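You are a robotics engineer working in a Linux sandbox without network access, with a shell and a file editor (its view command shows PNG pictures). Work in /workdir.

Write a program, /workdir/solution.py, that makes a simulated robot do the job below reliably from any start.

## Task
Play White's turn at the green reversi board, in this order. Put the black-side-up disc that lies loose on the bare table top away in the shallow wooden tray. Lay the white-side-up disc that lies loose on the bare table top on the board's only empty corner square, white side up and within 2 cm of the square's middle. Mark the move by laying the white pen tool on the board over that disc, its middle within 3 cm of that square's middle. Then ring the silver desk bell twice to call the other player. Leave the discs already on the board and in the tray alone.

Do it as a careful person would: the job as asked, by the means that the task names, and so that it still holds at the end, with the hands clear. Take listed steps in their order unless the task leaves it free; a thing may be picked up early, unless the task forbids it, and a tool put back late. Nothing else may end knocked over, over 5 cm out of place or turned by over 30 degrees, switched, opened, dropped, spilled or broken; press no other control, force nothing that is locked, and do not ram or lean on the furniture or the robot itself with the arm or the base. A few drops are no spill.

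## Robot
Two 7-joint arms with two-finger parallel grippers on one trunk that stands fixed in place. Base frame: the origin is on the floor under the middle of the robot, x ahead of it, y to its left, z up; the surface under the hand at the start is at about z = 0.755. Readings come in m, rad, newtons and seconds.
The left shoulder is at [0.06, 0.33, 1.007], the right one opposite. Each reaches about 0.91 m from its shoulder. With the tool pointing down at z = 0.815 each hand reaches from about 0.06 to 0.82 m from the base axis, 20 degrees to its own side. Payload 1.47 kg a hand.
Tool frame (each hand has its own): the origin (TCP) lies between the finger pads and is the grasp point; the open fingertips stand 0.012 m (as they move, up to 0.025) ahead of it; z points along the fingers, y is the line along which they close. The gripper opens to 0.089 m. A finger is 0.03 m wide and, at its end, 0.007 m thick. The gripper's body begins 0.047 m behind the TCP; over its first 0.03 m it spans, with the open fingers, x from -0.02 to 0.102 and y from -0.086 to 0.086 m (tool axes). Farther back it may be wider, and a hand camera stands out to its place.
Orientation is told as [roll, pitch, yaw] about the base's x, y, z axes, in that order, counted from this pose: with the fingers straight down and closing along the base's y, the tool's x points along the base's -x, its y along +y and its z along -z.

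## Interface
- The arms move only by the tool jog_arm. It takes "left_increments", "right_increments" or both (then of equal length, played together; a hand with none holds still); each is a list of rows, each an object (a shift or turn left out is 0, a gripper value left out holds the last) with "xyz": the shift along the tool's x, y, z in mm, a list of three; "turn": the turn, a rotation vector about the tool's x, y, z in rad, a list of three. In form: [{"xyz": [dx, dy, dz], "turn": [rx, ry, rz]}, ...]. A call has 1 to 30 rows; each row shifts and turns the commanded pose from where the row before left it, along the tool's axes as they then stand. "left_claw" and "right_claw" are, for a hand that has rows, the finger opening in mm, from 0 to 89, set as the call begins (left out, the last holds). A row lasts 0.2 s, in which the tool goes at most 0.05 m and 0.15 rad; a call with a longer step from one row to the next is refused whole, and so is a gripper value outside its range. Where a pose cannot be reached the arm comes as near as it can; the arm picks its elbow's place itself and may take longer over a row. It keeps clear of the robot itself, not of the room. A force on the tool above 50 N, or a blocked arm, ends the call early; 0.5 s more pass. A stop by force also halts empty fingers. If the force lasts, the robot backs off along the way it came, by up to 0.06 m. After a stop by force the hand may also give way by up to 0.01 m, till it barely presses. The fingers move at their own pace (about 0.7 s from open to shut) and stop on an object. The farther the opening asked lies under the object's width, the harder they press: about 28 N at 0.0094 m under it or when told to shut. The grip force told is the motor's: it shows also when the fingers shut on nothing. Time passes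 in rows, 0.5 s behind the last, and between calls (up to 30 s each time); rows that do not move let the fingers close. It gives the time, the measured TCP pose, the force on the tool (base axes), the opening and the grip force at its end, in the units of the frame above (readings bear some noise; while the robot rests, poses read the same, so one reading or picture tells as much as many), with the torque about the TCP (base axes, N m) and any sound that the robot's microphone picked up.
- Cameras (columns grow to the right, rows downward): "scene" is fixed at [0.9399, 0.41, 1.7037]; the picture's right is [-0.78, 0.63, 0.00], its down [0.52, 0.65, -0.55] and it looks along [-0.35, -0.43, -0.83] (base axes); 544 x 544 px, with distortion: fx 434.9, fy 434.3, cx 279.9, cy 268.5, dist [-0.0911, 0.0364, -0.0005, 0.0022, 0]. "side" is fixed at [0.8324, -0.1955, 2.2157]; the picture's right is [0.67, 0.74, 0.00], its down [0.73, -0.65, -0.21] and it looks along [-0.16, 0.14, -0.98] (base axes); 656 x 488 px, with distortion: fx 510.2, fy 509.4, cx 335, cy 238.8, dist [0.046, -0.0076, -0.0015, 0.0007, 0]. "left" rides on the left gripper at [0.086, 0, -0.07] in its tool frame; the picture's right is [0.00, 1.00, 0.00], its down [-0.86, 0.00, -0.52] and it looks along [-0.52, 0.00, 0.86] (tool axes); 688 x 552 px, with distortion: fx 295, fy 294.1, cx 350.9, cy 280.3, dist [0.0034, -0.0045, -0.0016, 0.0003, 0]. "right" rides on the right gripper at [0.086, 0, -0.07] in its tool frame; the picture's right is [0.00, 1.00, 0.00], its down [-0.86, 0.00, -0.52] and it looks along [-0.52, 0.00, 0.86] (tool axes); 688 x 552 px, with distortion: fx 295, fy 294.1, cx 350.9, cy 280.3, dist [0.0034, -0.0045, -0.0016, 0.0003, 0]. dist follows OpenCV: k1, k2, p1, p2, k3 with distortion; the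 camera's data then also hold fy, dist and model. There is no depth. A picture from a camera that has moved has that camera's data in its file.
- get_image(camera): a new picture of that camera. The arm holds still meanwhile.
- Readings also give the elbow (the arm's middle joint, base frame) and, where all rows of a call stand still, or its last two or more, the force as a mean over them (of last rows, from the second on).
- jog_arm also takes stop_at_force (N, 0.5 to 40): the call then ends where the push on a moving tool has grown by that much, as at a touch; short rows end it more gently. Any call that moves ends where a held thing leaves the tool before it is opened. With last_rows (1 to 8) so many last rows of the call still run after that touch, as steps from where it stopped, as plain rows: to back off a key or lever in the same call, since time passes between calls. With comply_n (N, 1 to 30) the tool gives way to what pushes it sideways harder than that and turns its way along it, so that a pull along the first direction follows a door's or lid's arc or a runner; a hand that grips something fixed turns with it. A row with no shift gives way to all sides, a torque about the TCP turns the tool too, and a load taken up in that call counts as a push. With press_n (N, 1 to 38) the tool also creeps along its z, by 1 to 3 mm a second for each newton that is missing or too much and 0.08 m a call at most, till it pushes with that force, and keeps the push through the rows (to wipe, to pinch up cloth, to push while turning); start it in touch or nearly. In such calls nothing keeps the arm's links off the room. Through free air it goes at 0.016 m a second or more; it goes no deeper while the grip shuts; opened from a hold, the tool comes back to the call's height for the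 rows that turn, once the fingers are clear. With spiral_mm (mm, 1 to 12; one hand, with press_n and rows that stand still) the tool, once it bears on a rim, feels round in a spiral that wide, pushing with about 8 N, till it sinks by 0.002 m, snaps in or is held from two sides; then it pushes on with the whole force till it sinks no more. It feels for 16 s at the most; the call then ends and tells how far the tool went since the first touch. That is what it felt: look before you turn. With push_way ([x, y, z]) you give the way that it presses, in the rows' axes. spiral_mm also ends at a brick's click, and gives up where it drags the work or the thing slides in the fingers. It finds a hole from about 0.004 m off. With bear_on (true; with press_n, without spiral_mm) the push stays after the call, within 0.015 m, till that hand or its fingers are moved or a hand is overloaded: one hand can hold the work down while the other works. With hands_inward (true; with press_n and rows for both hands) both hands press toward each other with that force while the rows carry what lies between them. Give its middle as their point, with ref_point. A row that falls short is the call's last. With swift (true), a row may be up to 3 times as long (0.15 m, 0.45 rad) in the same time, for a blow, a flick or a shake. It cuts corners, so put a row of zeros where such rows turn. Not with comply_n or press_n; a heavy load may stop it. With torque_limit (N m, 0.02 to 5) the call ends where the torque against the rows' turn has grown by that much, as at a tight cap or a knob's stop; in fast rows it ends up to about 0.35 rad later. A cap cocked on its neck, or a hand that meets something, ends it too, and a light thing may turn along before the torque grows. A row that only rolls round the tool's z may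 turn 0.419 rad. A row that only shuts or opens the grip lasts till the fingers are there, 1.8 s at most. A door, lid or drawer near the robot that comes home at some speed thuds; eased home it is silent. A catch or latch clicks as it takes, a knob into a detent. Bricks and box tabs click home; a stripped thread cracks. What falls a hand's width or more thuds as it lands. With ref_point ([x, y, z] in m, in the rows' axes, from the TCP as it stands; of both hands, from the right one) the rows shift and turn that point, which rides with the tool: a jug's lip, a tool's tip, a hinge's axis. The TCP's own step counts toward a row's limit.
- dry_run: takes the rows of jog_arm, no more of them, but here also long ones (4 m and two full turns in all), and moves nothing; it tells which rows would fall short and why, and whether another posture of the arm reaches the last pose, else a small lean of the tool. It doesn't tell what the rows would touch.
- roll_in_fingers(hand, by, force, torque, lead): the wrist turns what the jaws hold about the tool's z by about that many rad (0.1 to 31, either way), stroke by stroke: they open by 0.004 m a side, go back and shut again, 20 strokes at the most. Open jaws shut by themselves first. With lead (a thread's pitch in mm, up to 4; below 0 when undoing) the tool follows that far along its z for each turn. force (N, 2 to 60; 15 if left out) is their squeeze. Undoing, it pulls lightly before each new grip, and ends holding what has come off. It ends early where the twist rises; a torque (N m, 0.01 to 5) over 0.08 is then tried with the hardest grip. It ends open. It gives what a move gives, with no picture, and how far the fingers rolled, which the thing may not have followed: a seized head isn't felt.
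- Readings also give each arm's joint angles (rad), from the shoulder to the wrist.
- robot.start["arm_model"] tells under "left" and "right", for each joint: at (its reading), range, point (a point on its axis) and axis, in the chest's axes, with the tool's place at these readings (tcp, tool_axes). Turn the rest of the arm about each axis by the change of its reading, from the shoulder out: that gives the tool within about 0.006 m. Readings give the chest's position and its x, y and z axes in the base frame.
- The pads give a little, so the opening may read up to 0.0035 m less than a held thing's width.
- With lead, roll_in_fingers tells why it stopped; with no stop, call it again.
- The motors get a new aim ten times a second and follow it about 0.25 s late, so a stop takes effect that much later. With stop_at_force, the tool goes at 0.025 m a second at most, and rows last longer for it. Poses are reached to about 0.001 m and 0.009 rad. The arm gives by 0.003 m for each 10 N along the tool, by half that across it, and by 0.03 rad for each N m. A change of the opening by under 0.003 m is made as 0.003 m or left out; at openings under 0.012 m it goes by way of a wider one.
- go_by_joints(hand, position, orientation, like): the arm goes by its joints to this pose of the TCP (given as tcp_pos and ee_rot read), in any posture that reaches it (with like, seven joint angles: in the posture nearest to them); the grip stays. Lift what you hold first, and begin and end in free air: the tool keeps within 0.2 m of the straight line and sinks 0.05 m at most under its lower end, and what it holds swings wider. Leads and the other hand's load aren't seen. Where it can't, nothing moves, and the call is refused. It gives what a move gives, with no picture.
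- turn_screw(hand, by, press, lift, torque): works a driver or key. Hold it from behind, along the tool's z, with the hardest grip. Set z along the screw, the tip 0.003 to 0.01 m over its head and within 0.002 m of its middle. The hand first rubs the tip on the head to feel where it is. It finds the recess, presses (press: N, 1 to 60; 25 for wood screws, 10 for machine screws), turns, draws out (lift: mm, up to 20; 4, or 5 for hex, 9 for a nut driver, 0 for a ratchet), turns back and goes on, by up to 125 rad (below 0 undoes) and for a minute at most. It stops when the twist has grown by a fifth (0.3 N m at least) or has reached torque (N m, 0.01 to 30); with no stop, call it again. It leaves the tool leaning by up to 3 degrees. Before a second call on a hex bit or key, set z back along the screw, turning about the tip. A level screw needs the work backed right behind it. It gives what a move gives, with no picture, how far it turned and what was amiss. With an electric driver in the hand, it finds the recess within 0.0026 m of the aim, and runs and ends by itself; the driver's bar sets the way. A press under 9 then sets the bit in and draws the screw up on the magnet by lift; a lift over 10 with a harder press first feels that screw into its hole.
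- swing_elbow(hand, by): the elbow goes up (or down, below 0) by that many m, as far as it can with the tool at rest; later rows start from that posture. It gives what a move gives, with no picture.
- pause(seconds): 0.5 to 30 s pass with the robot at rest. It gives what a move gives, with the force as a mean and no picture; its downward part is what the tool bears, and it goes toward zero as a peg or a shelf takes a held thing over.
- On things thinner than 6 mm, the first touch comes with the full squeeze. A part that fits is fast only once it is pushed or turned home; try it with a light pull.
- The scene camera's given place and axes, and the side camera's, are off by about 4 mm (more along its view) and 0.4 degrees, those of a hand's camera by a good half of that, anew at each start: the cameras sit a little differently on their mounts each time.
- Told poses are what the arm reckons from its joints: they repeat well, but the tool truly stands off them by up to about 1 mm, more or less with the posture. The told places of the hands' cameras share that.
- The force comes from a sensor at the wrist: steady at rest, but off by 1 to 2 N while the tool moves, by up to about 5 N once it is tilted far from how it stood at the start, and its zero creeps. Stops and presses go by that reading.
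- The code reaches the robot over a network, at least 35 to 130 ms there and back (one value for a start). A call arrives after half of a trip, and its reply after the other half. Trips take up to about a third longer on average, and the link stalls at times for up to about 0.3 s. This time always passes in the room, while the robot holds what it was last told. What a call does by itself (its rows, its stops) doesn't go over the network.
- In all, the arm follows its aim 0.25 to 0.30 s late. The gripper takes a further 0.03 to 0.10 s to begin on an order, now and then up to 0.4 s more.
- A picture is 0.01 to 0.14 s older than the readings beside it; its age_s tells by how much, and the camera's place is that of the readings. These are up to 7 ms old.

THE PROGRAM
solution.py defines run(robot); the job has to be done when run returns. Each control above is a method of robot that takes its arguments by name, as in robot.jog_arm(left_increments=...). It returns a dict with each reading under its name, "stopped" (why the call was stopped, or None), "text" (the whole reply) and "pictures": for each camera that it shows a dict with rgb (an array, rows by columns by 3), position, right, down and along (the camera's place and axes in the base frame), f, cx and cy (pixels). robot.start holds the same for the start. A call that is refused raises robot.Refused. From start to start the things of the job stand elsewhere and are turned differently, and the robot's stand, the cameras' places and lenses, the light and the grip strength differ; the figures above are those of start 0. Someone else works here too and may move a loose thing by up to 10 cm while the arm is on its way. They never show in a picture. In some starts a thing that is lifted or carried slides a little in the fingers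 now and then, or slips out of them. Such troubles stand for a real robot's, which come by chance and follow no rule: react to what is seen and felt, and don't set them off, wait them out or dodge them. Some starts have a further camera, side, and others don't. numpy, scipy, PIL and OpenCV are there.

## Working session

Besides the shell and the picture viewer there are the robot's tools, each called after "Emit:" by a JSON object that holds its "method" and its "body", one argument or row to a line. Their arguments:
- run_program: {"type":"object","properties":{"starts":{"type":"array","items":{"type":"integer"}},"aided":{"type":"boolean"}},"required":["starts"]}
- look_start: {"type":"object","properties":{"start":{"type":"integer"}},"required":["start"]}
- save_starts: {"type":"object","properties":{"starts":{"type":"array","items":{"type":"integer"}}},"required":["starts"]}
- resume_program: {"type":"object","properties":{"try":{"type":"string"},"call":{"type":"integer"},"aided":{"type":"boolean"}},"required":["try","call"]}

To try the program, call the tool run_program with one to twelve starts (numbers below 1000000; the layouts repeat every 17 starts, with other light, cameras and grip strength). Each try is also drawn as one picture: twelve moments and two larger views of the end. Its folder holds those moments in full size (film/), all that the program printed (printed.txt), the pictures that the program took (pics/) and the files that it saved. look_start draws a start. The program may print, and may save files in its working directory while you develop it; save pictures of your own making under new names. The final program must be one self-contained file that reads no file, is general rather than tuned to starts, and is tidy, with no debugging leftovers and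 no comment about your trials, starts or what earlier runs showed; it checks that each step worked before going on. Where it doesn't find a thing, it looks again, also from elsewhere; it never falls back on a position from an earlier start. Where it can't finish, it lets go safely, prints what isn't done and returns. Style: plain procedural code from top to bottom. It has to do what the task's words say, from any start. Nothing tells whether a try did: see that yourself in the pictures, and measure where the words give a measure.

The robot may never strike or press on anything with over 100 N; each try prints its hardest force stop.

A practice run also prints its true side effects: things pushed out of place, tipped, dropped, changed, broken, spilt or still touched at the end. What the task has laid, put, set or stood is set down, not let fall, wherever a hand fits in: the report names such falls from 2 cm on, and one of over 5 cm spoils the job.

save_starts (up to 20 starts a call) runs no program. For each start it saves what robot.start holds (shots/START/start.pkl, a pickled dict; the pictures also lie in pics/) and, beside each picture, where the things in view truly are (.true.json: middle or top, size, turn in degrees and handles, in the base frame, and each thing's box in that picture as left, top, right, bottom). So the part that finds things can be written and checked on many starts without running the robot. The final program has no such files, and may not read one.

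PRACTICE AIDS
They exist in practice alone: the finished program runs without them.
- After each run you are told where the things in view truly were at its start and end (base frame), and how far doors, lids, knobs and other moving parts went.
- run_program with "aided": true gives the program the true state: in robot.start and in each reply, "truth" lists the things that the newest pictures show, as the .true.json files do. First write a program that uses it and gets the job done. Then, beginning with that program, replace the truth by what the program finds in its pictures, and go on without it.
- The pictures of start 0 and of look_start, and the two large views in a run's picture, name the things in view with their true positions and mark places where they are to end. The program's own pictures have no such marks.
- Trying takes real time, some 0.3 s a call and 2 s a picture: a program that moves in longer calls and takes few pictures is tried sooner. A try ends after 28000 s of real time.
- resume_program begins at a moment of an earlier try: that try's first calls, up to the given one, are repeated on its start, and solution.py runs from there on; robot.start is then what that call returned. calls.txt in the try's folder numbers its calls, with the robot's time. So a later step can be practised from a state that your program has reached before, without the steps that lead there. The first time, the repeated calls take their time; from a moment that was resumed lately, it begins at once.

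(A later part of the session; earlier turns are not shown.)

```bash
cd /workdir && ls && cat dev/main.py | sed -n 1,420p
```

```text
dev
m0.png
m1.png
m2.png
pics
runs
shots
solution.py
start0
summ.py
v.png
"""Plays White's turn at the reversi board: black disc, white disc, pen tool, desk bell.

Things are spotted in top views made from the cameras' pictures, measured from straight
above with a hand's camera, and picked up and set down by touch. A thing is a dict with its
kind, its middle (on the surface that it lies on) and its yaw. A pose is the TCP's place
followed by roll, pitch and yaw. Lengths are in metres, angles in radians.
"""
import cv2
import numpy as np
from scipy import ndimage, optimize, special
from scipy.spatial.transform import Rotation

# The things.
DISC_RADIUS, DISC_THICK = 0.017, 0.0064
SQUARE, FELT_HALF, WELL_HALF, BOARD_HALF, STAND_HALF = 0.042, 0.171, 0.173, 0.196, 0.264
STAND_HEIGHT, FELT_HEIGHT, RIM_HEIGHT = 0.031, 0.0535, 0.0595
TRAY_HALF, TRAY_INNER_HALF = np.array([0.080, 0.0475]), np.array([0.0755, 0.043])
TRAY_HEIGHT, TRAY_FLOOR = 0.018, 0.005
PEN_BODY_HALF, PEN_WIDTH, PEN_THICK = 0.047, 0.0125, 0.0114
PEN_BALANCE, PEN_MIDDLE = 0.009, 0.0205  # from the middle of the white body toward the tip
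BELL_RADIUS, BELL_DOME, BELL_HEIGHT = 0.0425, 0.045, 0.063
WIDTHS = {'black': 2 * DISC_RADIUS, 'white': 2 * DISC_RADIUS, 'pen': PEN_WIDTH}
NAMES = {'black': 'black disc', 'white': 'white disc', 'pen': 'pen tool', 'tray': 'tray',
         'bell': 'bell', 'board': "board's empty corner"}

# The robot.
SIDES = {'left': 1, 'right': -1}
SHOULDERS = {hand: np.array([0.06, 0.33 * side, 1.007]) for hand, side in SIDES.items()}
PARKING = {hand: np.array([0.38, 0.34 * side, 0.98]) for hand, side in SIDES.items()}
TOOL_DOWN = np.diag([-1.0, 1.0, -1.0])
FINGER_HALF_WIDTH, FINGER_THICK, WIDE_OPEN, CAMERA_BEHIND = 0.015, 0.007, 0.089, 0.086
REACH, WRIST_RANGE = 0.68, 2.6
START_SURFACE = 0.755

# The way of working.
LOOK_HEIGHT, LOOK_AHEAD = 0.22, 0.06
GRASP_GAP, CARRY_GAP, RELEASE, TOUCH_FORCE = 0.008, 0.016, 0.005, 3
WORKSPACE_MIDDLE, WORKSPACE_HALF = np.array([0.57, 0.0]), np.array([0.45, 0.66])
VANTAGE_POINTS = [(0.40, 0.0), (0.62, -0.2), (0.62, 0.2), (0.35, 0.3), (0.35, -0.3)]
TRIES = 8

UP = np.array([0.0, 0.0, 1.0])


# ---------------------------------------------------------------- geometry

def heading(angle):
    """Level unit vector(s) at this angle from the base's x."""
    return np.stack([np.cos(angle), np.sin(angle), np.zeros_like(angle)], -1)


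def about_z(angle):
    return Rotation.from_euler('z', angle).as_matrix()


def wrapped(angle):
    return (angle + np.pi) % (2 * np.pi) - np.pi


def at_height(point, z):
    return np.array([point[0], point[1], z])


def apart(a, b):
    """Distance between points, seen from above."""
    return np.hypot(a[..., 0] - b[..., 0], a[..., 1] - b[..., 1])


def local(thing, points):
    """Points in the axes of a thing."""
    return (points - thing['middle']) @ about_z(thing['yaw'])


def placed(thing, points):
    """Points that are given in the axes of a thing, in the base frame."""
    return thing['middle'] + np.asarray(points) @ about_z(thing['yaw']).T


def within(thing, half, points):
    """Which points lie in a rectangle round a thing's middle."""
    return np.all(np.abs(local(thing, points)[..., :2]) < half, axis=-1)


def grid(middle, z, half, step, yaw=0.0):
    """Level lattice of points round a middle."""
    counts = np.round(np.broadcast_to(half, 2) / step)
    a, b = np.meshgrid(*[np.arange(-count, count + 1) * step for count in counts], indexing='ij')
    return at_height(middle, z) + a[..., None] * heading(yaw) + b[..., None] * heading(yaw + np.pi / 2)


def circle(radius, count):
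    """Outline of a circle: points and outward normals."""
    normals = heading(np.arange(count) * 2 * np.pi / count)
    return radius * normals, normals


def rectangle(half, counts, span):
    """Outline of a rectangle, over that share of each side: points and outward normals."""
    points, normals = [], []
    for axis in (0, 1):
        for sign in (-1, 1):
            for share in ((np.arange(counts[axis]) + 0.5) / counts[axis] * 2 - 1) * span:
                normals.append(sign * np.eye(3)[axis])
                points.append(normals[-1] * half[axis] + np.eye(3)[1 - axis] * share * half[1 - axis])
    return np.array(points), np.array(normals)


# ---------------------------------------------------------------- pictures

def project(view, points):
    """Columns and rows at which a camera sees points; far off the picture if it doesn't."""
    ray = points - view['position']
    depth = np.maximum(ray @ view['along'], 1e-3)
    x = np.clip(ray @ view['right'] / depth, -1.6, 1.6)
    y = np.clip(ray @ view['down'] / depth, -1.6, 1.6)
    k1, k2, p1, p2, k3 = view.get('dist', np.zeros(5))
    r2 = x * x + y * y
    gain = 1 + np.clip(r2 * (k1 + r2 * (k2 + r2 * k3)), -0.25, 0.25)
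    column = view['cx'] + view['f'] * (x * gain + 2 * p1 * x * y + p2 * (r2 + 2 * x * x))
    row = view['cy'] + view.get('fy', view['f']) * (y * gain + p1 * (r2 + 2 * y * y) + 2 * p2 * x * y)
    return column, row


def on_level(view, point, z):
    """Where the line of sight through a point meets the level z."""
    ray = point - view['position']
    return at_height(view['position'] + ray * (z - view['position'][2]) / ray[2], z)


def make_view(picture, hidden):
    """A picture with the colour measures that the finders use; the `hidden` bodies are blanked."""
    view = dict(picture)
    for key in ('position', 'right', 'down', 'along'):
        view[key] = np.array(picture[key], float)
    rgb = cv2.GaussianBlur(np.asarray(picture['rgb'], np.float32), (0, 0), 0.7)
    blank = np.zeros(rgb.shape[:2], np.uint8)
    for corners in hidden:
        if np.any((corners - view['position']) @ view['along'] > 0):
            pixels = np.stack(project(view, corners), -1).round().astype(np.int32)
            cv2.fillConvexPoly(blank, cv2.convexHull(pixels), 1)
    rgb[blank > 0] = np.nan
    red, green, blue = np.moveaxis(rgb + 12, -1, 0) / 267
    view['pale'] = np.log(blue / red)
    view['orange'] = -view['pale']
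    view['felt'] = np.log(green / red * np.minimum(green / blue, 1))
    view['white'] = np.minimum(blue, 1.2 * red) ** 2 / red
    view['black'] = 1 - red
    view['bright'] = green
    return view


def sample(view, measure, points):
    """A colour measure at points in space; NaN where they are out of sight."""
    column, row = (np.atleast_2d(c).astype(np.float32) for c in project(view, points))
    values = cv2.remap(np.ascontiguousarray(view[measure]), column, row, cv2.INTER_LINEAR,
                       borderMode=cv2.BORDER_CONSTANT, borderValue=np.nan)
    return values.reshape(points.shape[:-1])


def darkest(view, points):
    """The 'black' measure round each point, so that thin dark lines count in full."""
    return np.fmax.reduce([sample(view, 'black', points + nudge) for nudge in circle(0.0012, 5)[0]])


def typical(values, share=0.5):
    """Quantile of the values that were in sight."""
    values = values[np.isfinite(values)]
    return float(np.quantile(values, share)) if values.size else np.nan


def shifted(top, offsets, step):
    """For each offset, what a top view shows that far from each of its cells."""
    cells = np.round(offsets[:, :2] / step).astype(int)
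    pad = np.abs(cells).max()
    padded = np.pad(top, pad, constant_values=np.nan)
    rows, columns = top.shape
    return np.stack([padded[pad + i:pad + i + rows, pad + j:pad + j + columns] for i, j in cells])


def contrast(top, step, outline, inward, outward, share, yaw=0.0):
    """How much higher a top view is inside an outline than outside; that share may be weaker."""
    points, normals = (part @ about_z(yaw).T for part in outline)
    steps = shifted(top, points - inward * normals, step) - shifted(top, points + outward * normals, step)
    rank = int(share * len(points))
    return np.partition(np.nan_to_num(steps, nan=-1.0), rank, axis=0)[rank]


def fit_outline(view, measure, outline, heights, thing, reach, free_height=True):
    """Slides an upright thing's outline onto the edges at which a colour measure falls outward.

    `heights` are those of the outline on the near and on the far side. Gives the thing anew,
    with the share of the outline that lies on a clear edge as its support.
    """
    middle, yaw = thing['middle'].copy(), thing['yaw']
    pixel = np.linalg.norm(middle - view['position']) / view['f']
    for reach in np.maximum(reach * np.array([1, 0.7, 0.45, 0.3, 0.2]), 3 * pixel):
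        arms, normals = (part @ about_z(yaw).T for part in outline)
        points = middle + arms
        outward = ((points - view['position']) * normals).sum(1)
        points[:, 2] += np.where(outward < 0, *heights)
        steps = np.arange(-reach - 3 * pixel, reach + 3 * pixel, pixel / 4)
        profiles = sample(view, measure, points[:, None] + steps[:, None] * normals[:, None])
        falls = np.nan_to_num(-4 * ndimage.gaussian_filter1d(profiles, 2.5, axis=1, order=1))
        falls[:, np.abs(steps) > reach] = 0
        gaps, strength = steps[falls.argmax(1)], falls.max(1)
        clear = strength > max(0.25 * np.quantile(strength, 0.6), 0.008)
        depth = view['position'][2] - middle[2]
        rates = np.column_stack([normals[:, :2], np.cross(arms, normals)[:, 2] / 0.1,
                                 outward / depth * free_height])
        weights = trust = clear * strength / (strength.mean() + 1e-9)
        for spread in np.geomspace(reach, max(reach / 6, 0.5 * pixel), 6):
            change = np.linalg.solve(rates.T @ (weights[:, None] * rates) + 1e-3 * np.eye(4),
                                     rates.T @ (weights * gaps))
            misses = gaps - rates @ change
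            weights = trust / (1 + (misses / spread) ** 2) ** 2
        if abs(change[3]) > 0.3 * depth:
            return dict(thing, support=0.0)
        middle += change[[0, 1, 3]]
        yaw += change[2] / 0.1
    return dict(thing, middle=middle, yaw=yaw, support=np.mean(clear & (np.abs(misses) < 1.3 * pixel)))


# ---------------------------------------------------------------- the board

def square_middles(board):
    """The middles of the 8 by 8 squares; the board's x and y lead to the empty corner, the last."""
    return grid(board['middle'], board['middle'][2], 3.5 * SQUARE, SQUARE / 2, board['yaw'])[::2, ::2]


def empty_squares(view, board):
    """For each square, whether its middle shows green."""
    spots = np.vstack([circle(0.005, 4)[0], circle(0.010, 8)[0]]) + DISC_THICK / 2 * UP
    felt = sample(view, 'felt', square_middles(board).reshape(-1, 1, 3) + spots)
    return (felt > 0.4).mean(1).reshape(8, 8) > 0.6


def felt_rectangle(view, z):
    """The largest green field as a view shows it on the level z: middle, yaw and side lengths."""
    step = 0.003
    points = grid(WORKSPACE_MIDDLE + [0.15, 0], z, WORKSPACE_HALF + [0.15, 0.1], step)
    green, bright = sample(view, 'felt', points) > 0.4, sample(view, 'bright', points)
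    green = ndimage.binary_opening(green & (bright > 0.7 * typical(bright[green], 0.6)), np.ones((2, 2)))
    labels, count = ndimage.label(ndimage.maximum_filter(green, 11))
    if not count:
        return None
    largest = 1 + np.argmax(ndimage.sum(green, labels, np.arange(1, count + 1)))
    middle, sides, degrees = cv2.minAreaRect(points[green & (labels == largest)][:, :2].astype(np.float32))
    return at_height(middle, z), np.radians(degrees), np.array(sides) + step


def spot_board(view):
    """The board, if a view shows its whole width in a dark rim, with one empty corner."""
    z = START_SURFACE
    for _ in range(3):
        found = felt_rectangle(view, z)
        if found is None or not 0.24 < found[2].mean() < 0.46:
            return None
        middle, yaw, sides = found
        middle = view['position'] + (middle - view['position']) * 2 * FELT_HALF / sides.mean()
        z = middle[2]
    board = {'kind': 'board', 'middle': middle, 'yaw': yaw}
    rim = placed(board, rectangle([(WELL_HALF + BOARD_HALF) / 2] * 2, (12, 12), 0.9)[0])
    corners = empty_squares(view, board)[[7, 0, 0, 7], [7, 7, 0, 0]]
    if np.ptp(sides) > 0.02 or not typical(sample(view, 'bright', rim), 0.7) < 0.35 or corners.sum() != 1:
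        return None
    board['yaw'] += np.argmax(corners) * np.pi / 2
    return board


def measure_board(view, board):
    """The board anew, from the lines round its empty corner in a close view, or None."""
    pixel = (view['position'][2] - board['middle'][2]) / view['f']
    ridge = cv2.morphologyEx(np.nan_to_num(view['bright']), cv2.MORPH_BLACKHAT, np.ones((5, 5)))
    ridge *= ndimage.binary_erosion(view['felt'] > 0.4, iterations=2)
    across, along = np.meshgrid(np.arange(-1, 4) * SQUARE, np.arange(-SQUARE, 4 * SQUARE, 0.003))
    lines = np.column_stack([across.ravel(), along.ravel(), np.zeros(along.size)])
    lines = np.vstack([lines, lines[:, [1, 0, 2]]])
    pivot = np.array([2.5 * SQUARE, 2.5 * SQUARE, 0])
    start = placed(board, pivot)
    ray = (view['position'] - start) / (view['position'][2] - start[2])

    def changed(change):
        yaw = board['yaw'] + change[3] / 0.1
        middle = start + [change[0], change[1], 0] + change[2] * 2 * ray - about_z(yaw) @ pivot
        return dict(board, middle=middle, yaw=yaw)

    def misfit(change):
        return -np.nan_to_num(sample(view, 'lines', placed(changed(change), lines))).mean()

    view = dict(view, lines=cv2.GaussianBlur(ridge, (0, 0), 0.002 / pixel))
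    shifts = np.arange(-0.018, 0.0181, 0.003)
    best = min((np.array([x, y, z, 0.0]) for x in shifts for y in shifts for z in shifts[::2] * 0.8), key=misfit)
    for blur in (0.002, 0.0007):
        view['lines'] = cv2.GaussianBlur(ridge, (0, 0), blur / pixel)
        options = {'initial_simplex': np.vstack([best, best + blur * np.eye(4)]), 'xatol': 5e-5, 'fatol': 1}
        best = optimize.minimize(misfit, best, method='Nelder-Mead', options=options).x
    board = changed(best)
    edge, normals = rectangle([FELT_HALF] * 2, (16, 16), 1.0)
    near = edge[:, :2].min(1) > 2 * SQUARE
    inside, outside = (sample(view, 'felt', placed(board, (edge + gap * normals)[near])) for gap in (-0.008, 0.012))
    sharp = misfit(best) < 2 * misfit(best + [0.006, 0.006, 0, 0])
    return board if sharp and typical(inside, 0.6) > 0.4 > typical(outside, 0.8) else None


# ---------------------------------------------------------------- spotting the other things

def disc_score(view, points, step, colour):
    """How much each cell looks like the middle of a disc with that side up (1: clearly)."""
    edge, points = circle(DISC_RADIUS, 16), points + 0.8 * DISC_THICK * UP
    score = contrast(sample(view, colour, points), step, edge, 0.006, 0.008, 0.2)
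    if colour == 'black':  # its face may mirror a lamp, its edge stays dark
        score = np.maximum(score, contrast(darkest(view, points), step, edge, 0.001, 0.009, 0.2))
    return score / 0.3


def pen_score(view, points, step):
    """How much each cell looks like the middle of the pen's white body, and at what yaw."""
    top = sample(view, 'white', points + 0.7 * PEN_THICK * UP)
    sides, ends = rectangle([PEN_BODY_HALF, 0.0], (0, 6), 1.0), rectangle([0.04, 0.0], (1, 0), 0.0)
    yaws = np.arange(24) * np.pi / 24
    scores = np.stack([np.minimum(contrast(top, step, sides, 0.0, 0.019, 0.1, yaw),
                                  contrast(top, step, ends, 0.0, 0.042, 0.0, yaw)) for yaw in yaws])
    return scores.max(0) / 0.2, yaws[scores.argmax(0)]


def tray_score(view, points, step):
    """How much each cell looks like the middle of the tray, and at what yaw."""
    top = sample(view, 'orange', points + 0.6 * TRAY_HEIGHT * UP)
    edge, yaws = rectangle(TRAY_HALF, (4, 6), 0.85), np.arange(18) * np.pi / 18
    scores = np.stack([contrast(top, step, edge, 0.009, 0.016, 0.15, yaw) for yaw in yaws])
    return scores.max(0) / 0.25, yaws[scores.argmax(0)]


def bell_score(view, points, step):
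    """How much each cell looks like the bell: a black foot, a band that mirrors the table, a grey dome."""
    def ranked(measure, height, radius):
        ring = shifted(sample(view, measure, points + height * UP), circle(radius, 12)[0], step)
        return np.sort(np.nan_to_num(ring, nan=9.0), axis=0)

    foot = contrast(darkest(view, points + 0.004 * UP), step, circle(BELL_RADIUS, 24), 0.002, 0.012, 0.6)
    wood = ranked('pale', 0.0, BELL_RADIUS + 0.014)[3]
    band = ranked('pale', 0.02, BELL_RADIUS - 0.008)[3] - wood
    dome = ranked('pale', BELL_DOME, 0.015) - wood
    blue = np.maximum(dome[10], ranked('pale', BELL_DOME, 0.028)[10] - wood)
    shine = ranked('bright', BELL_DOME, 0.015)[3]
    return np.min([foot / 0.25, (0.2 - band) / 0.15, dome[2] / 0.15, (0.95 - blue) / 0.2, shine / 0.15 - 1], axis=0)


def spot(kind, views, points, allowed):
    """Likely places of a thing among a lattice of points, by the votes of the views, the best first."""
    step = apart(points[0, 0], points[0, 1])
    votes, yaws, strongest = np.zeros((3, *points.shape[:2]))
    for view in views:
        if kind == 'pen':
            score, yaw = pen_score(view, points, step)
        elif kind == 'tray':
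            score, yaw = tray_score(view, points, step)
        elif kind == 'bell':
            score, yaw = bell_score(view, points, step), 0.0
        else:
            score, yaw = disc_score(view, points, step, kind), 0.0
        score = np.tanh(np.maximum(score, 0))
        votes += ndimage.gaussian_filter(ndimage.maximum_filter(score, 5), 1) + 0.2 * score
        yaws, strongest = np.where(score > strongest, yaw, yaws), np.maximum(score, strongest)
    peaks = (votes == ndimage.maximum_filter(votes, 9)) & (votes > 0.25) & allowed
    return [{'kind': kind, 'middle': points[peaks][i], 'yaw': yaws[peaks][i]} for i in np.argsort(-votes[peaks])]


# ---------------------------------------------------------------- measuring them from close by

def measure_disc(view, rough):
    """The disc from its outline, or None if no disc with that side up is there."""
    disc = fit_outline(view, rough['kind'], circle(DISC_RADIUS, 48), (DISC_THICK / 2, DISC_THICK), rough, 0.008)
    top = disc['middle'] + DISC_THICK * UP
    dark_edge = typical(darkest(view, top + circle(DISC_RADIUS - 0.0015, 24)[0]), 0.4) > 0.65
    white_face = typical(sample(view, 'white', top + circle(0.012, 24)[0]), 0.2) > 0.4
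    right_side_up = dark_edge if rough['kind'] == 'black' else white_face
    return disc if disc['support'] > 0.55 and right_side_up else None


def measure_pen(view, rough):
    """The pen from the sides and ends of its white body, or None; its x leads to the tip."""
    pen = dict(rough)
    for reach in (0.009, 0.003):
        sides = rectangle([0.9 * PEN_BODY_HALF, PEN_WIDTH / 2], (0, 24), 1.0)
        pen = fit_outline(view, 'white', sides, (0.0, PEN_THICK), pen, reach, free_height=False)
        strip = sample(view, 'white', grid(pen['middle'], pen['middle'][2] + PEN_THICK, (0.1, 0.004), 0.001, pen['yaw']))
        full, partly = (ndimage.uniform_filter1d(np.nan_to_num(profile), 9) for profile in (strip.min(1), strip.max(1)))
        cells, half = np.arange(60, 141), round(1000 * PEN_BODY_HALF)
        steps = [full[cells + sign * (half - 4)] - full[cells + sign * (half + 4)] for sign in (-1, 1)]
        best = np.argmax(sum(steps) + np.minimum(*steps))
        pen['middle'] = placed(pen, [(cells[best] - 100) / 1000, 0, 0])
    if pen['support'] < 0.5 or np.minimum(*steps)[best] < 0.05:
        return None
    if partly[cells[best] - half - 8] > partly[cells[best] + half + 8]:
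        pen['yaw'] += np.pi
    return pen


def measure_tray(view, rough):
    """The tray from the inner edge of its rim, or None."""
    tray = fit_outline(view, 'orange', rectangle(TRAY_INNER_HALF, (12, 20), 0.75), (TRAY_HEIGHT,) * 2, rough, 0.012)
    return tray if tray['support'] > 0.6 else None


def measure_bell(view, rough):
    """The bell from the outline of its foot, or None."""
    bell = fit_outline(view, 'black', circle(BELL_RADIUS, 64), (0.0, 0.004), rough, 0.009)
    return bell if bell['support'] > 0.55 else None


MEASURES = {'black': measure_disc, 'white': measure_disc, 'pen': measure_pen,
            'tray': measure_tray, 'bell': measure_bell}


# ---------------------------------------------------------------- what is known of the table

def resting_discs(job):
    """Middles of the discs that are to stay where they are, on the board and in the tray."""
    return [*square_middles(job['board'])[~job['board']['empty']], *job.get('tray', {}).get('discs', [])]
```

```bash
cd /workdir && cat dev/main.py | sed -n 420,900p
```

```text
    return [*square_middles(job['board'])[~job['board']['empty']], *job.get('tray', {}).get('discs', [])]


def near_any(middles, radius, points):
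    """Which points lie within a radius of any of these middles."""
    near = np.zeros(points.shape[:-1], bool)
    for middle in middles:
        near |= apart(points, middle) < radius
    return near


def ground(job, points):
    """Height of the table, the stand, the board, the tray, their discs or the bell under each point."""
    height = np.zeros(points.shape[:-1])
    if 'bell' in job:
        height[apart(points, job['bell']['middle']) < BELL_RADIUS] = BELL_HEIGHT
    if 'tray' in job:
        height[within(job['tray'], TRAY_HALF, points)] = TRAY_HEIGHT
        height[within(job['tray'], TRAY_INNER_HALF, points)] = TRAY_FLOOR
    for half, level in ((STAND_HALF, STAND_HEIGHT), (BOARD_HALF, RIM_HEIGHT), (WELL_HALF, FELT_HEIGHT)):
        height[within(job['board'], half, points)] = level
    return job['table'] + height + DISC_THICK * near_any(resting_discs(job), DISC_RADIUS, points)


def level_of(job, thing):
    """Height of the surface that a thing lies or stands on."""
    return float(ground(job, thing['middle'][None])[0]) if thing['kind'] in WIDTHS else job['table']


def search_area(job, kind, middle, half):
    """A lattice on the surfaces round a middle, and where on it the thing may be."""
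    points = grid(middle, job['table'], half, 0.003)
    heights = ground(job, points)
    if kind not in WIDTHS:
        return points, ~within(job['board'], STAND_HALF, points)
    points[..., 2] = heights
    if kind not in job['handled']:
        return points, heights == job['table']
    return points, ~near_any([] if kind == 'pen' else resting_discs(job), 0.012, points)


def observe(job, view, rough):
    """The thing that a close view shows at or near a rough place, or None."""
    kind = rough['kind']
    likely = spot(kind, [view], *search_area(job, kind, rough['middle'], 0.2))[:4]
    for candidate in sorted(likely, key=lambda thing: apart(thing['middle'], rough['middle'])):
        thing = MEASURES[kind](view, candidate)
        if thing is not None and abs(thing['middle'][2] - level_of(job, thing)) < 0.025:
            return dict(thing, middle=on_level(view, thing['middle'], level_of(job, thing)), view=view)
    return None


def room_map(job, view, middle, level, own=None):
    """A function that gives the least distance of an outline from what stands up from a level.

    What stands up is the known furniture, and whatever doesn't look like the wood round it,
    save for the thing `own`.
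    """
    step, half = 0.001, 0.11
    points = grid(middle, level + 0.8 * DISC_THICK, half, step)
    heights, pale = ground(job, points), sample(view, 'pale', points)
    wood = (np.abs(heights - level) < 0.003) & ~within(job['board'], BOARD_HALF, points)
    strange = wood & ((pale > typical(pale[wood], 0.4) + 0.22) | (sample(view, 'black', points) > 0.75))
    if own is not None and own['kind'] == 'pen':
        strange &= ~within(own, (0.1, PEN_WIDTH / 2 + 0.003), points)
    elif own is not None:
        strange &= apart(points, own['middle']) > DISC_RADIUS + 0.003
    blocked = np.pad((ndimage.binary_opening(strange) | (heights > level + 0.003))[1:-1, 1:-1], 1, constant_values=True)
    room = step * (ndimage.distance_transform_edt(~blocked) - ndimage.distance_transform_edt(blocked))

    def least_room(outlines):
        cells = np.moveaxis(outlines[..., :2] - points[0, 0, :2], -1, 0) / step
        gaps = ndimage.map_coordinates(room, cells, order=1, mode='nearest')
        return -0.0015 * special.logsumexp(-gaps / 0.0015, axis=-1)

    return least_room


def finger_prints(opening):
    """The outer faces of both fingers, seen from above, in the hand's level axes."""
    return rectangle([FINGER_HALF_WIDTH * 7 / 6, opening / 2 + FINGER_THICK], (0, 7), 1.0)[0]


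# ---------------------------------------------------------------- moving

def fingertip(opening):
    """How far the fingertips stand ahead of the TCP."""
    return np.interp(opening, [0.0, 0.03, 0.045, 0.055, 0.07, 0.089], [0.025, 0.025, 0.0238, 0.0222, 0.0187, 0.0124])


def tool_axes(pose):
    return Rotation.from_euler('xyz', pose[3:]).as_matrix() @ TOOL_DOWN


def measured_pose(job, hand):
    return np.concatenate([job['now'][hand + '_tcp_pos'], job['now'][hand + '_ee_rot']])


def gripper_bodies(job):
    """Corners of the convex parts of both grippers."""
    bodies = []
    for hand in SIDES:
        pose, inner = measured_pose(job, hand), job['now'][hand + '_width'] / 2 - 0.001
        tip = fingertip(2 * inner)
        finger = [(inner, tip + 0.001), (inner + 0.009, tip + 0.001), (inner, tip - 0.045), (inner + 0.019, tip - 0.045)]
        link = [(inner, tip - 0.04), (inner + 0.021, tip - 0.036), (0.004, -0.055), (0.07, -0.06)]
        parts = [[(x, sign * y, z) for x in (-0.016, 0.016) for y, z in part] for part in (finger, link) for sign in (-1, 1)]
        parts.append([(x, y, -0.046) for x in (-0.02, 0.028) for y in (-0.08, 0.08)])
        bodies += [pose[:3] + np.array(part) @ tool_axes(pose).T for part in parts]
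    return bodies


def follow(job, hand, waypoints, step=0.04, opening=None, **limits):
    """Leads a hand along straight lines through poses; True if it got to the last."""
    path = [job['aim'][hand]]
    for waypoint in waypoints:
        way = waypoint - path[-1]
        count = np.ceil(max(np.linalg.norm(way[:3]) / step, np.abs(way[3:]).sum() / 0.135, 1))
        path += list(np.linspace(path[-1], waypoint, int(count) + 1)[1:])
    if opening is not None:
        limits[hand + '_claw'] = 1000 * opening
    for first in range(1, len(path), 30):
        rows, pose = [], job['aim'][hand]
        for goal in path[first:first + 30]:
            axes = tool_axes(pose)
            rows.append({'xyz': (1000 * axes.T @ (goal - pose)[:3]).tolist(),
                         'turn': Rotation.from_matrix(axes.T @ tool_axes(goal)).as_rotvec().tolist()})
            pose = goal
        job['now'] = job['robot'].jog_arm(**{hand + '_increments': rows}, **limits)
        job['clicks'] += str(job['now'].get('heard')).count('click')
        miss = wrapped(measured_pose(job, hand) - pose)
        arrived = not job['now']['stopped'] and np.linalg.norm(miss[:3]) < 0.003 and np.abs(miss[3:]).max() < 0.03
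        job['aim'][hand] = pose + (0.3 if arrived else 1.0) * miss
        if not arrived:
            return False
    return True


def move(job, hand, position, yaw=None, pitch=0.0, **options):
    yaw = job['aim'][hand][5] if yaw is None else yaw
    return follow(job, hand, [np.array([*position, 0.0, pitch, yaw])], **options)


def grip(job, hand, opening):
    job['now'] = job['robot'].jog_arm(**{hand + '_increments': [{}], hand + '_claw': 1000 * opening})


def holds(job, hand, kind):
    return abs(job['now'][hand + '_width'] - WIDTHS[kind]) < 0.004 and job['now'][hand + '_grip_force'] > 3


def bearing(hand, position):
    """Direction of a place from a shoulder."""
    return np.arctan2(position[1] - SHOULDERS[hand][1], position[0] - SHOULDERS[hand][0])


def nearer_hand(position):
    return min(SIDES, key=lambda hand: apart(position, SHOULDERS[hand]))


def wrist_angle(job, hand, position, yaw):
    """About where the arm's last joint would stand with the hand at this place and yaw."""
    aim = job['aim'][hand]
    swing = bearing(hand, position) - bearing(hand, aim)
    return job['now'][hand + '_joint angles'][6] + SIDES[hand] * (yaw - aim[5] - swing)


def unwound(job, hand, position, yaw):
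    """This yaw, give or take whole turns, such that the last joint is nearest to its middle."""
    angle = wrist_angle(job, hand, position, yaw)
    return yaw + SIDES[hand] * (wrapped(angle) - angle)


def strain(job, hand, position, yaw):
    """How far beyond its safe range the last joint would stand."""
    return max(abs(wrapped(wrist_angle(job, hand, position, yaw))) - WRIST_RANGE, 0.0)


def easy_yaw(job, hand, position):
    """The yaw nearest to the present one that leaves the last joint room at this place."""
    yaw = job['aim'][hand][5]
    angle = wrist_angle(job, hand, position, yaw)
    return yaw + SIDES[hand] * (np.clip(angle, 0.3 - WRIST_RANGE, WRIST_RANGE - 0.3) - angle)


def travel(job, hand, position, yaw=None):
    """Goes straight up to where nothing is in the way, then over to a place, opening the hand."""
    aim, clear = job['aim'][hand], min(position[2], job['table'] + LOOK_HEIGHT)
    if aim[2] < clear - 0.02:
        move(job, hand, at_height(aim, clear), pitch=aim[4])
    yaw = easy_yaw(job, hand, position) if yaw is None else unwound(job, hand, position, yaw)
    move(job, hand, position, yaw, opening=WIDE_OPEN)


def park(job, hand):
    if np.linalg.norm(job['aim'][hand][:3] - PARKING[hand]) > 0.01:
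        travel(job, hand, PARKING[hand])


# ---------------------------------------------------------------- looking

def take_view(job, camera):
    return make_view(job['robot'].get_image(camera=camera)['pictures'][camera], gripper_bodies(job))


def look_down(job, hand, point, yaw=None):
    """A view of a point from nearly straight above, with the other hand out of the way."""
    park(job, 'left' if hand == 'right' else 'right')
    if yaw is None:
        far = apart(point, SHOULDERS[hand]) > REACH - 0.03
        yaw = bearing(hand, point) + np.pi if far else easy_yaw(job, hand, point)
    position = at_height(point, job['table'] + LOOK_HEIGHT) + (CAMERA_BEHIND - LOOK_AHEAD) * heading(yaw)
    position -= max(apart(position, SHOULDERS[hand]) - REACH, 0) * heading(bearing(hand, position))
    travel(job, hand, position, yaw)
    return take_view(job, hand)


def wide_views(job):
    """Yields the views of all cameras with the hands parked, then views from further places."""
    for hand in SIDES:
        park(job, hand)
    yield [take_view(job, camera) for camera in job['robot'].start['pictures']]
    for point in np.array(VANTAGE_POINTS):
        hand = nearer_hand(point)
        park(job, 'left' if hand == 'right' else 'right')
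        views = []
        for turn in (-2.0, 0.0, 2.0):
            position = at_height(point, job['table'] + LOOK_HEIGHT + 0.08)
            travel(job, hand, position, bearing(hand, point) + np.pi + turn)
            views.append(take_view(job, hand))
        yield views


def inspect(job, hand, rough, yaw=None):
    """Looks down at a thing, following it, till it is seen twice at one place; None if it isn't."""
    for _ in range(TRIES):
        thing = observe(job, look_down(job, hand or nearer_hand(rough['middle']), rough['middle'], yaw), rough)
        if thing is None or 'view' in rough and apart(thing['middle'], rough['middle']) < 0.002:
            return thing
        rough = thing
    return None


def find(job, kind, hand=None, near=None):
    """Finds and measures a thing: near a place if one is given, else or then all over the table."""
    thing = None if near is None else inspect(job, hand, {'kind': kind, 'middle': near})
    if thing is not None:
        return thing
    for views in wide_views(job):
        points, allowed = search_area(job, kind, WORKSPACE_MIDDLE, WORKSPACE_HALF)
        allowed &= near_any([SHOULDERS[hand]] if hand else SHOULDERS.values(), REACH + 0.14, points)
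        for rough in spot(kind, views, points, allowed)[:3]:
            thing = inspect(job, hand, rough)
            if thing is not None:
                return thing
    raise RuntimeError(f'the {NAMES[kind]} was not found')


def find_board(job):
    """Finds the board, measures it at its empty corner and notes which squares are empty."""
    for views in wide_views(job):
        spotted = [(view, spot_board(view)) for view in views]
        spotted = [(view, board) for view, board in spotted if board is not None]
        for _, rough in spotted:
            job['table'] = rough['middle'][2] - FELT_HEIGHT
            corner = square_middles(rough)[6, 6]
            close = look_down(job, nearer_hand(corner), corner)
            board = measure_board(close, rough)
            if board is not None and empty_squares(close, board)[7, 7]:
                empty = np.any([empty_squares(*pair) for pair in [*spotted, (close, board)]], axis=0)
                job['board'], job['table'] = dict(board, empty=empty), board['middle'][2] - FELT_HEIGHT
                return
    raise RuntimeError(f"the {NAMES['board']} was not found")


# ---------------------------------------------------------------- picking up, carrying, setting down

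def grip_point(thing):
    return placed(thing, [PEN_BALANCE if thing['kind'] == 'pen' else 0.0, 0, 0])


def plan_grasp(job, hand, thing, failed):
    """The hand's yaw, and its shift off the thing's grip point, that leave the fingers most room."""
    least_room = room_map(job, thing['view'], thing['middle'], thing['middle'][2], thing)
    prints = finger_prints(WIDTHS[thing['kind']] + 2 * GRASP_GAP)
    prints = np.vstack([prints, prints * [1, 0.8, 1]])
    point, now = grip_point(thing), job['aim'][hand][5]
    yaws = thing['yaw'] + np.array([0, np.pi]) if thing['kind'] == 'pen' else now + np.arange(36) * np.pi / 18

    def merit(grasp):
        yaw, shift = grasp
        room = least_room(placed({'middle': point, 'yaw': yaw}, prints + [shift, 0, 0]))
        repeats = sum(abs(wrapped(2 * (yaw - old))) < 0.8 for old in failed)
        return (min(room, 0.01) - 0.3 * abs(shift) - 0.004 * repeats - 0.2 * strain(job, hand, point, yaw)
                - 0.0003 * abs(unwound(job, hand, point, yaw) - now))

    return max(((yaw, shift) for yaw in yaws for shift in (0.0, -0.007, 0.007)), key=merit)


def still_there(job, hand, thing):
    """Whether the lowered hand's camera shows the thing where it was measured."""
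    view = take_view(job, hand)
    if thing['kind'] == 'pen':
        fits = [measure_pen(view, thing)]
    else:
        fits = [fit_outline(view, measure, circle(DISC_RADIUS, 48), (low, DISC_THICK), thing, 0.008)
                for measure, low in ((thing['kind'], DISC_THICK / 2), ('pale', 0.0))]
    return any(fit is not None and fit['support'] > 0.45 and apart(fit['middle'], thing['middle']) < 0.008
               for fit in fits)


def feel_down(job, hand, position, level):
    """Lowers the fingertips to a little under a level till they, or what they hold, touch."""
    tip = fingertip(job['now'][hand + '_width'])
    move(job, hand, at_height(position, level + tip - 0.012), step=0.003, stop_at_force=TOUCH_FORCE)
    return job['now'][hand + '_tcp_pos'][2] - tip


def pick_up(job, hand, thing, yaw, shift, wary):
    """Grasps a thing by its sides and lifts it a little; True if it is held.

    If wary, it gives up where the pictures on the way down don't show the thing in its place.
    """
    kind, level = thing['kind'], thing['middle'][2]
    position = grip_point(thing) + shift * heading(yaw)
    over = at_height(position, level + 0.055)
    if not move(job, hand, over, unwound(job, hand, over, yaw), opening=WIDTHS[kind] + 2 * GRASP_GAP):
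        return False
    if wary and not still_there(job, hand, thing):
        return False
    touched = feel_down(job, hand, position, level)
    if wary and not still_there(job, hand, thing) or touched > level + 0.012:
        return False
    if level == job['table']:
        job['table'] = level = touched
    height = max(touched, level - 0.002) + fingertip(WIDTHS[kind]) + 0.001
    move(job, hand, at_height(position, height))
    grip(job, hand, 0.0)
    if holds(job, hand, kind):
        move(job, hand, at_height(position, height + 0.012))
    if holds(job, hand, kind):
        return True
    let_go(job, hand)
    return False


def carry(job, hand, kind, position, yaw):
    """Carries a thing low over what is in the way, so that it can't fall far; True if it got there."""
    start, goal = job['aim'][hand], np.array([*position, 0.0, 0.0, unwound(job, hand, position, yaw)])
    count = max(apart(start, goal) / 0.02, abs(goal[5] - start[5]) / 0.135)
    path = np.linspace(start, goal, int(count) + 2)
    half = (0.095, 0.03) if kind == 'pen' else (0.03, 0.035)
    below = [ground(job, grid(pose, 0.0, half, 0.005, pose[5])).max() for pose in path]
    below = np.maximum(ndimage.maximum_filter1d(below, 3), job['table'] + PEN_THICK)
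    path[:, 2] = below + CARRY_GAP + fingertip(WIDTHS[kind])
    return follow(job, hand, path) and holds(job, hand, kind)


def let_go(job, hand):
    """Sets down by touch what the hand holds, if anything, right where it is, and opens just clear of it."""
    width, position = job['now'][hand + '_width'], job['aim'][hand][:3]
    if width > 0.004 and job['now'][hand + '_grip_force'] > 3:
        feel_down(job, hand, position, ground(job, position[None])[0])
        if job['now'][hand + '_width'] > 0.004:
            grip(job, hand, width + RELEASE)


def bring(job, hand, kind, survey_places, is_in_place):
    """Takes a loose thing to one of its places, anew if it is moved or slips, till it is seen there.

    A place is where the thing's grip point is to lie, with the yaw of the pen or of the hand.
    """
    thing = find(job, kind, hand)
    places, failed, unconfirmed = None, [], None
    for _ in range(TRIES):
        places = places or survey_places(job, hand)
        yaw, shift = plan_grasp(job, hand, thing, failed)
        seen, near = inspect(job, hand, thing, yaw), thing['middle']
        if seen is not None and apart(seen['middle'], near) < 0.012 and (
                kind != 'pen' or abs(wrapped(seen['yaw'] - thing['yaw'])) < 0.05):
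            wary = unconfirmed is None or apart(unconfirmed, seen['middle']) > 0.004
            if pick_up(job, hand, seen, yaw, shift, wary):
                job['handled'].add(kind)
                turn = yaw - seen['yaw'] if kind == 'pen' else 0.0
                point, yaw = min(places, key=lambda place: strain(job, hand, place[0], place[1] + turn))
                if carry(job, hand, kind, point + shift * heading(yaw + turn), yaw + turn):
                    places = None
                near, failed, unconfirmed = job['aim'][hand][:3], [], None
                let_go(job, hand)
            else:
                failed, unconfirmed = failed + [yaw] * (not wary), seen['middle']
        thing = find(job, kind, hand, near)
        if is_in_place(job, thing):
            return
    raise RuntimeError(f'the {NAMES[kind]} did not get to its place')


# ---------------------------------------------------------------- the steps

def note_tray(job, tray):
    """Keeps a measured tray, with the middles of the discs that lie in it."""
    points = grid(tray['middle'], job['table'] + TRAY_FLOOR, 0.12, 0.003)
    inside = within(tray, TRAY_HALF - DISC_RADIUS, points)
    discs = [measure_disc(tray['view'], rough)
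             for colour in ('black', 'white') for rough in spot(colour, [tray['view']], points, inside)]
    job['tray'] = dict(tray, discs=[on_level(tray['view'], disc['middle'], job['table'] + TRAY_FLOOR)
                                    for disc in discs if disc is not None])


def roomiest_spot(job, hand, yaws):
    """The spot in the tray, and which of these yaws, with most room for a disc between the fingers."""
    tray = job['tray']
    least_room = room_map(job, tray['view'], tray['middle'], job['table'] + TRAY_FLOOR)
    prints = np.vstack([finger_prints(2 * DISC_RADIUS + RELEASE), circle(DISC_RADIUS, 24)[0]])
    spots = grid(tray['middle'], 0.0, TRAY_INNER_HALF - DISC_RADIUS, 0.0005, tray['yaw']).reshape(-1, 3)
    merits = np.array([least_room(spots[:, None] + prints @ about_z(yaw).T)
                       - 0.2 * strain(job, hand, tray['middle'], yaw)
                       - 0.0003 * abs(wrapped(yaw - job['aim'][hand][5])) for yaw in yaws])
    which, where = np.unravel_index(merits.argmax(), merits.shape)
    return spots[where], yaws[which]


def tray_places(job, hand):
    """A free spot in the tray, measured at the hand's yaw for it, so that the camera's offset cancels."""
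    _, yaw = roomiest_spot(job, hand, job['tray']['yaw'] + np.arange(4) * np.pi / 2)
    tray = inspect(job, hand, job['tray'], yaw)
    if tray is not None:
        note_tray(job, tray)
        return [roomiest_spot(job, hand, [yaw])]
    note_tray(job, find(job, 'tray', hand))
    return [roomiest_spot(job, hand, job['tray']['yaw'] + np.arange(4) * np.pi / 2)]


def is_in_tray(job, disc):
    tray = observe(job, disc['view'], job['tray'])
    return tray is not None and within(tray, TRAY_HALF - DISC_RADIUS, disc['middle'])


def corner_edges(job):
    """The ways along both edges from the empty corner, that with more empty squares first."""
    empty, yaw = job['board']['empty'], job['board']['yaw']
    edges = [(np.cumprod(empty[::-1, 7]).sum(), yaw + np.pi), (np.cumprod(empty[7, ::-1]).sum(), yaw - np.pi / 2)]
    return [way for _, way in sorted(edges, reverse=True)]


def corner_places(job, hand):
    """The corner square, a little off the rim, with the fingers closing along an edge."""
    corner = square_middles(job['board'])[7, 7]
    options = [(way, way + sign * np.pi / 2) for way in corner_edges(job) for sign in (-1, 1)]
    way, yaw = min(options, key=lambda option: strain(job, hand, corner, option[1]))
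    job['board'] = measure_board(look_down(job, hand, corner, yaw), job['board']) or job['board']
    return [(square_middles(job['board'])[7, 7] + 0.006 * heading(way), yaw)]


def off_corner(job, view, point):
    """How far a point is off the corner square's middle, along the board's axes."""
    board = measure_board(view, job['board']) or job['board']
    return local(board, point)[:2] - 3.5 * SQUARE


def is_on_corner(job, disc):
    """Whether a disc lies near the corner square's middle, and not so far out as to lean on the rim."""
    off = off_corner(job, disc['view'], disc['middle'])
    return np.linalg.norm(off) < 0.014 and off.max() < WELL_HALF - 3.5 * SQUARE - DISC_RADIUS


def pen_places(job, hand):
    """The pen along an edge with its tip inward, so that it rests on the disc and on the rim."""
    corner = square_middles(job['board'])[7, 7]
    return [(corner - (0.006 + PEN_MIDDLE - PEN_BALANCE) * heading(way), way) for way in corner_edges(job)]


def is_over_disc(job, pen):
    """Whether the pen's middle is near the square's, its body crosses the disc, and the disc is still there."""
    view, corner = pen['view'], square_middles(job['board'])[7, 7]
    if np.linalg.norm(off_corner(job, view, placed(pen, [PEN_MIDDLE, 0, 0]))) > 0.02:
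        return False
    disc = measure_disc(view, {'kind': 'white', 'middle': corner, 'yaw': 0.0})
    if disc is None or np.linalg.norm(off_corner(job, view, disc['middle'])) > 0.018:
        raise RuntimeError('the white disc is no longer seen on its square')
    return within(pen, (PEN_BODY_HALF, 0.01), disc['middle'])
```

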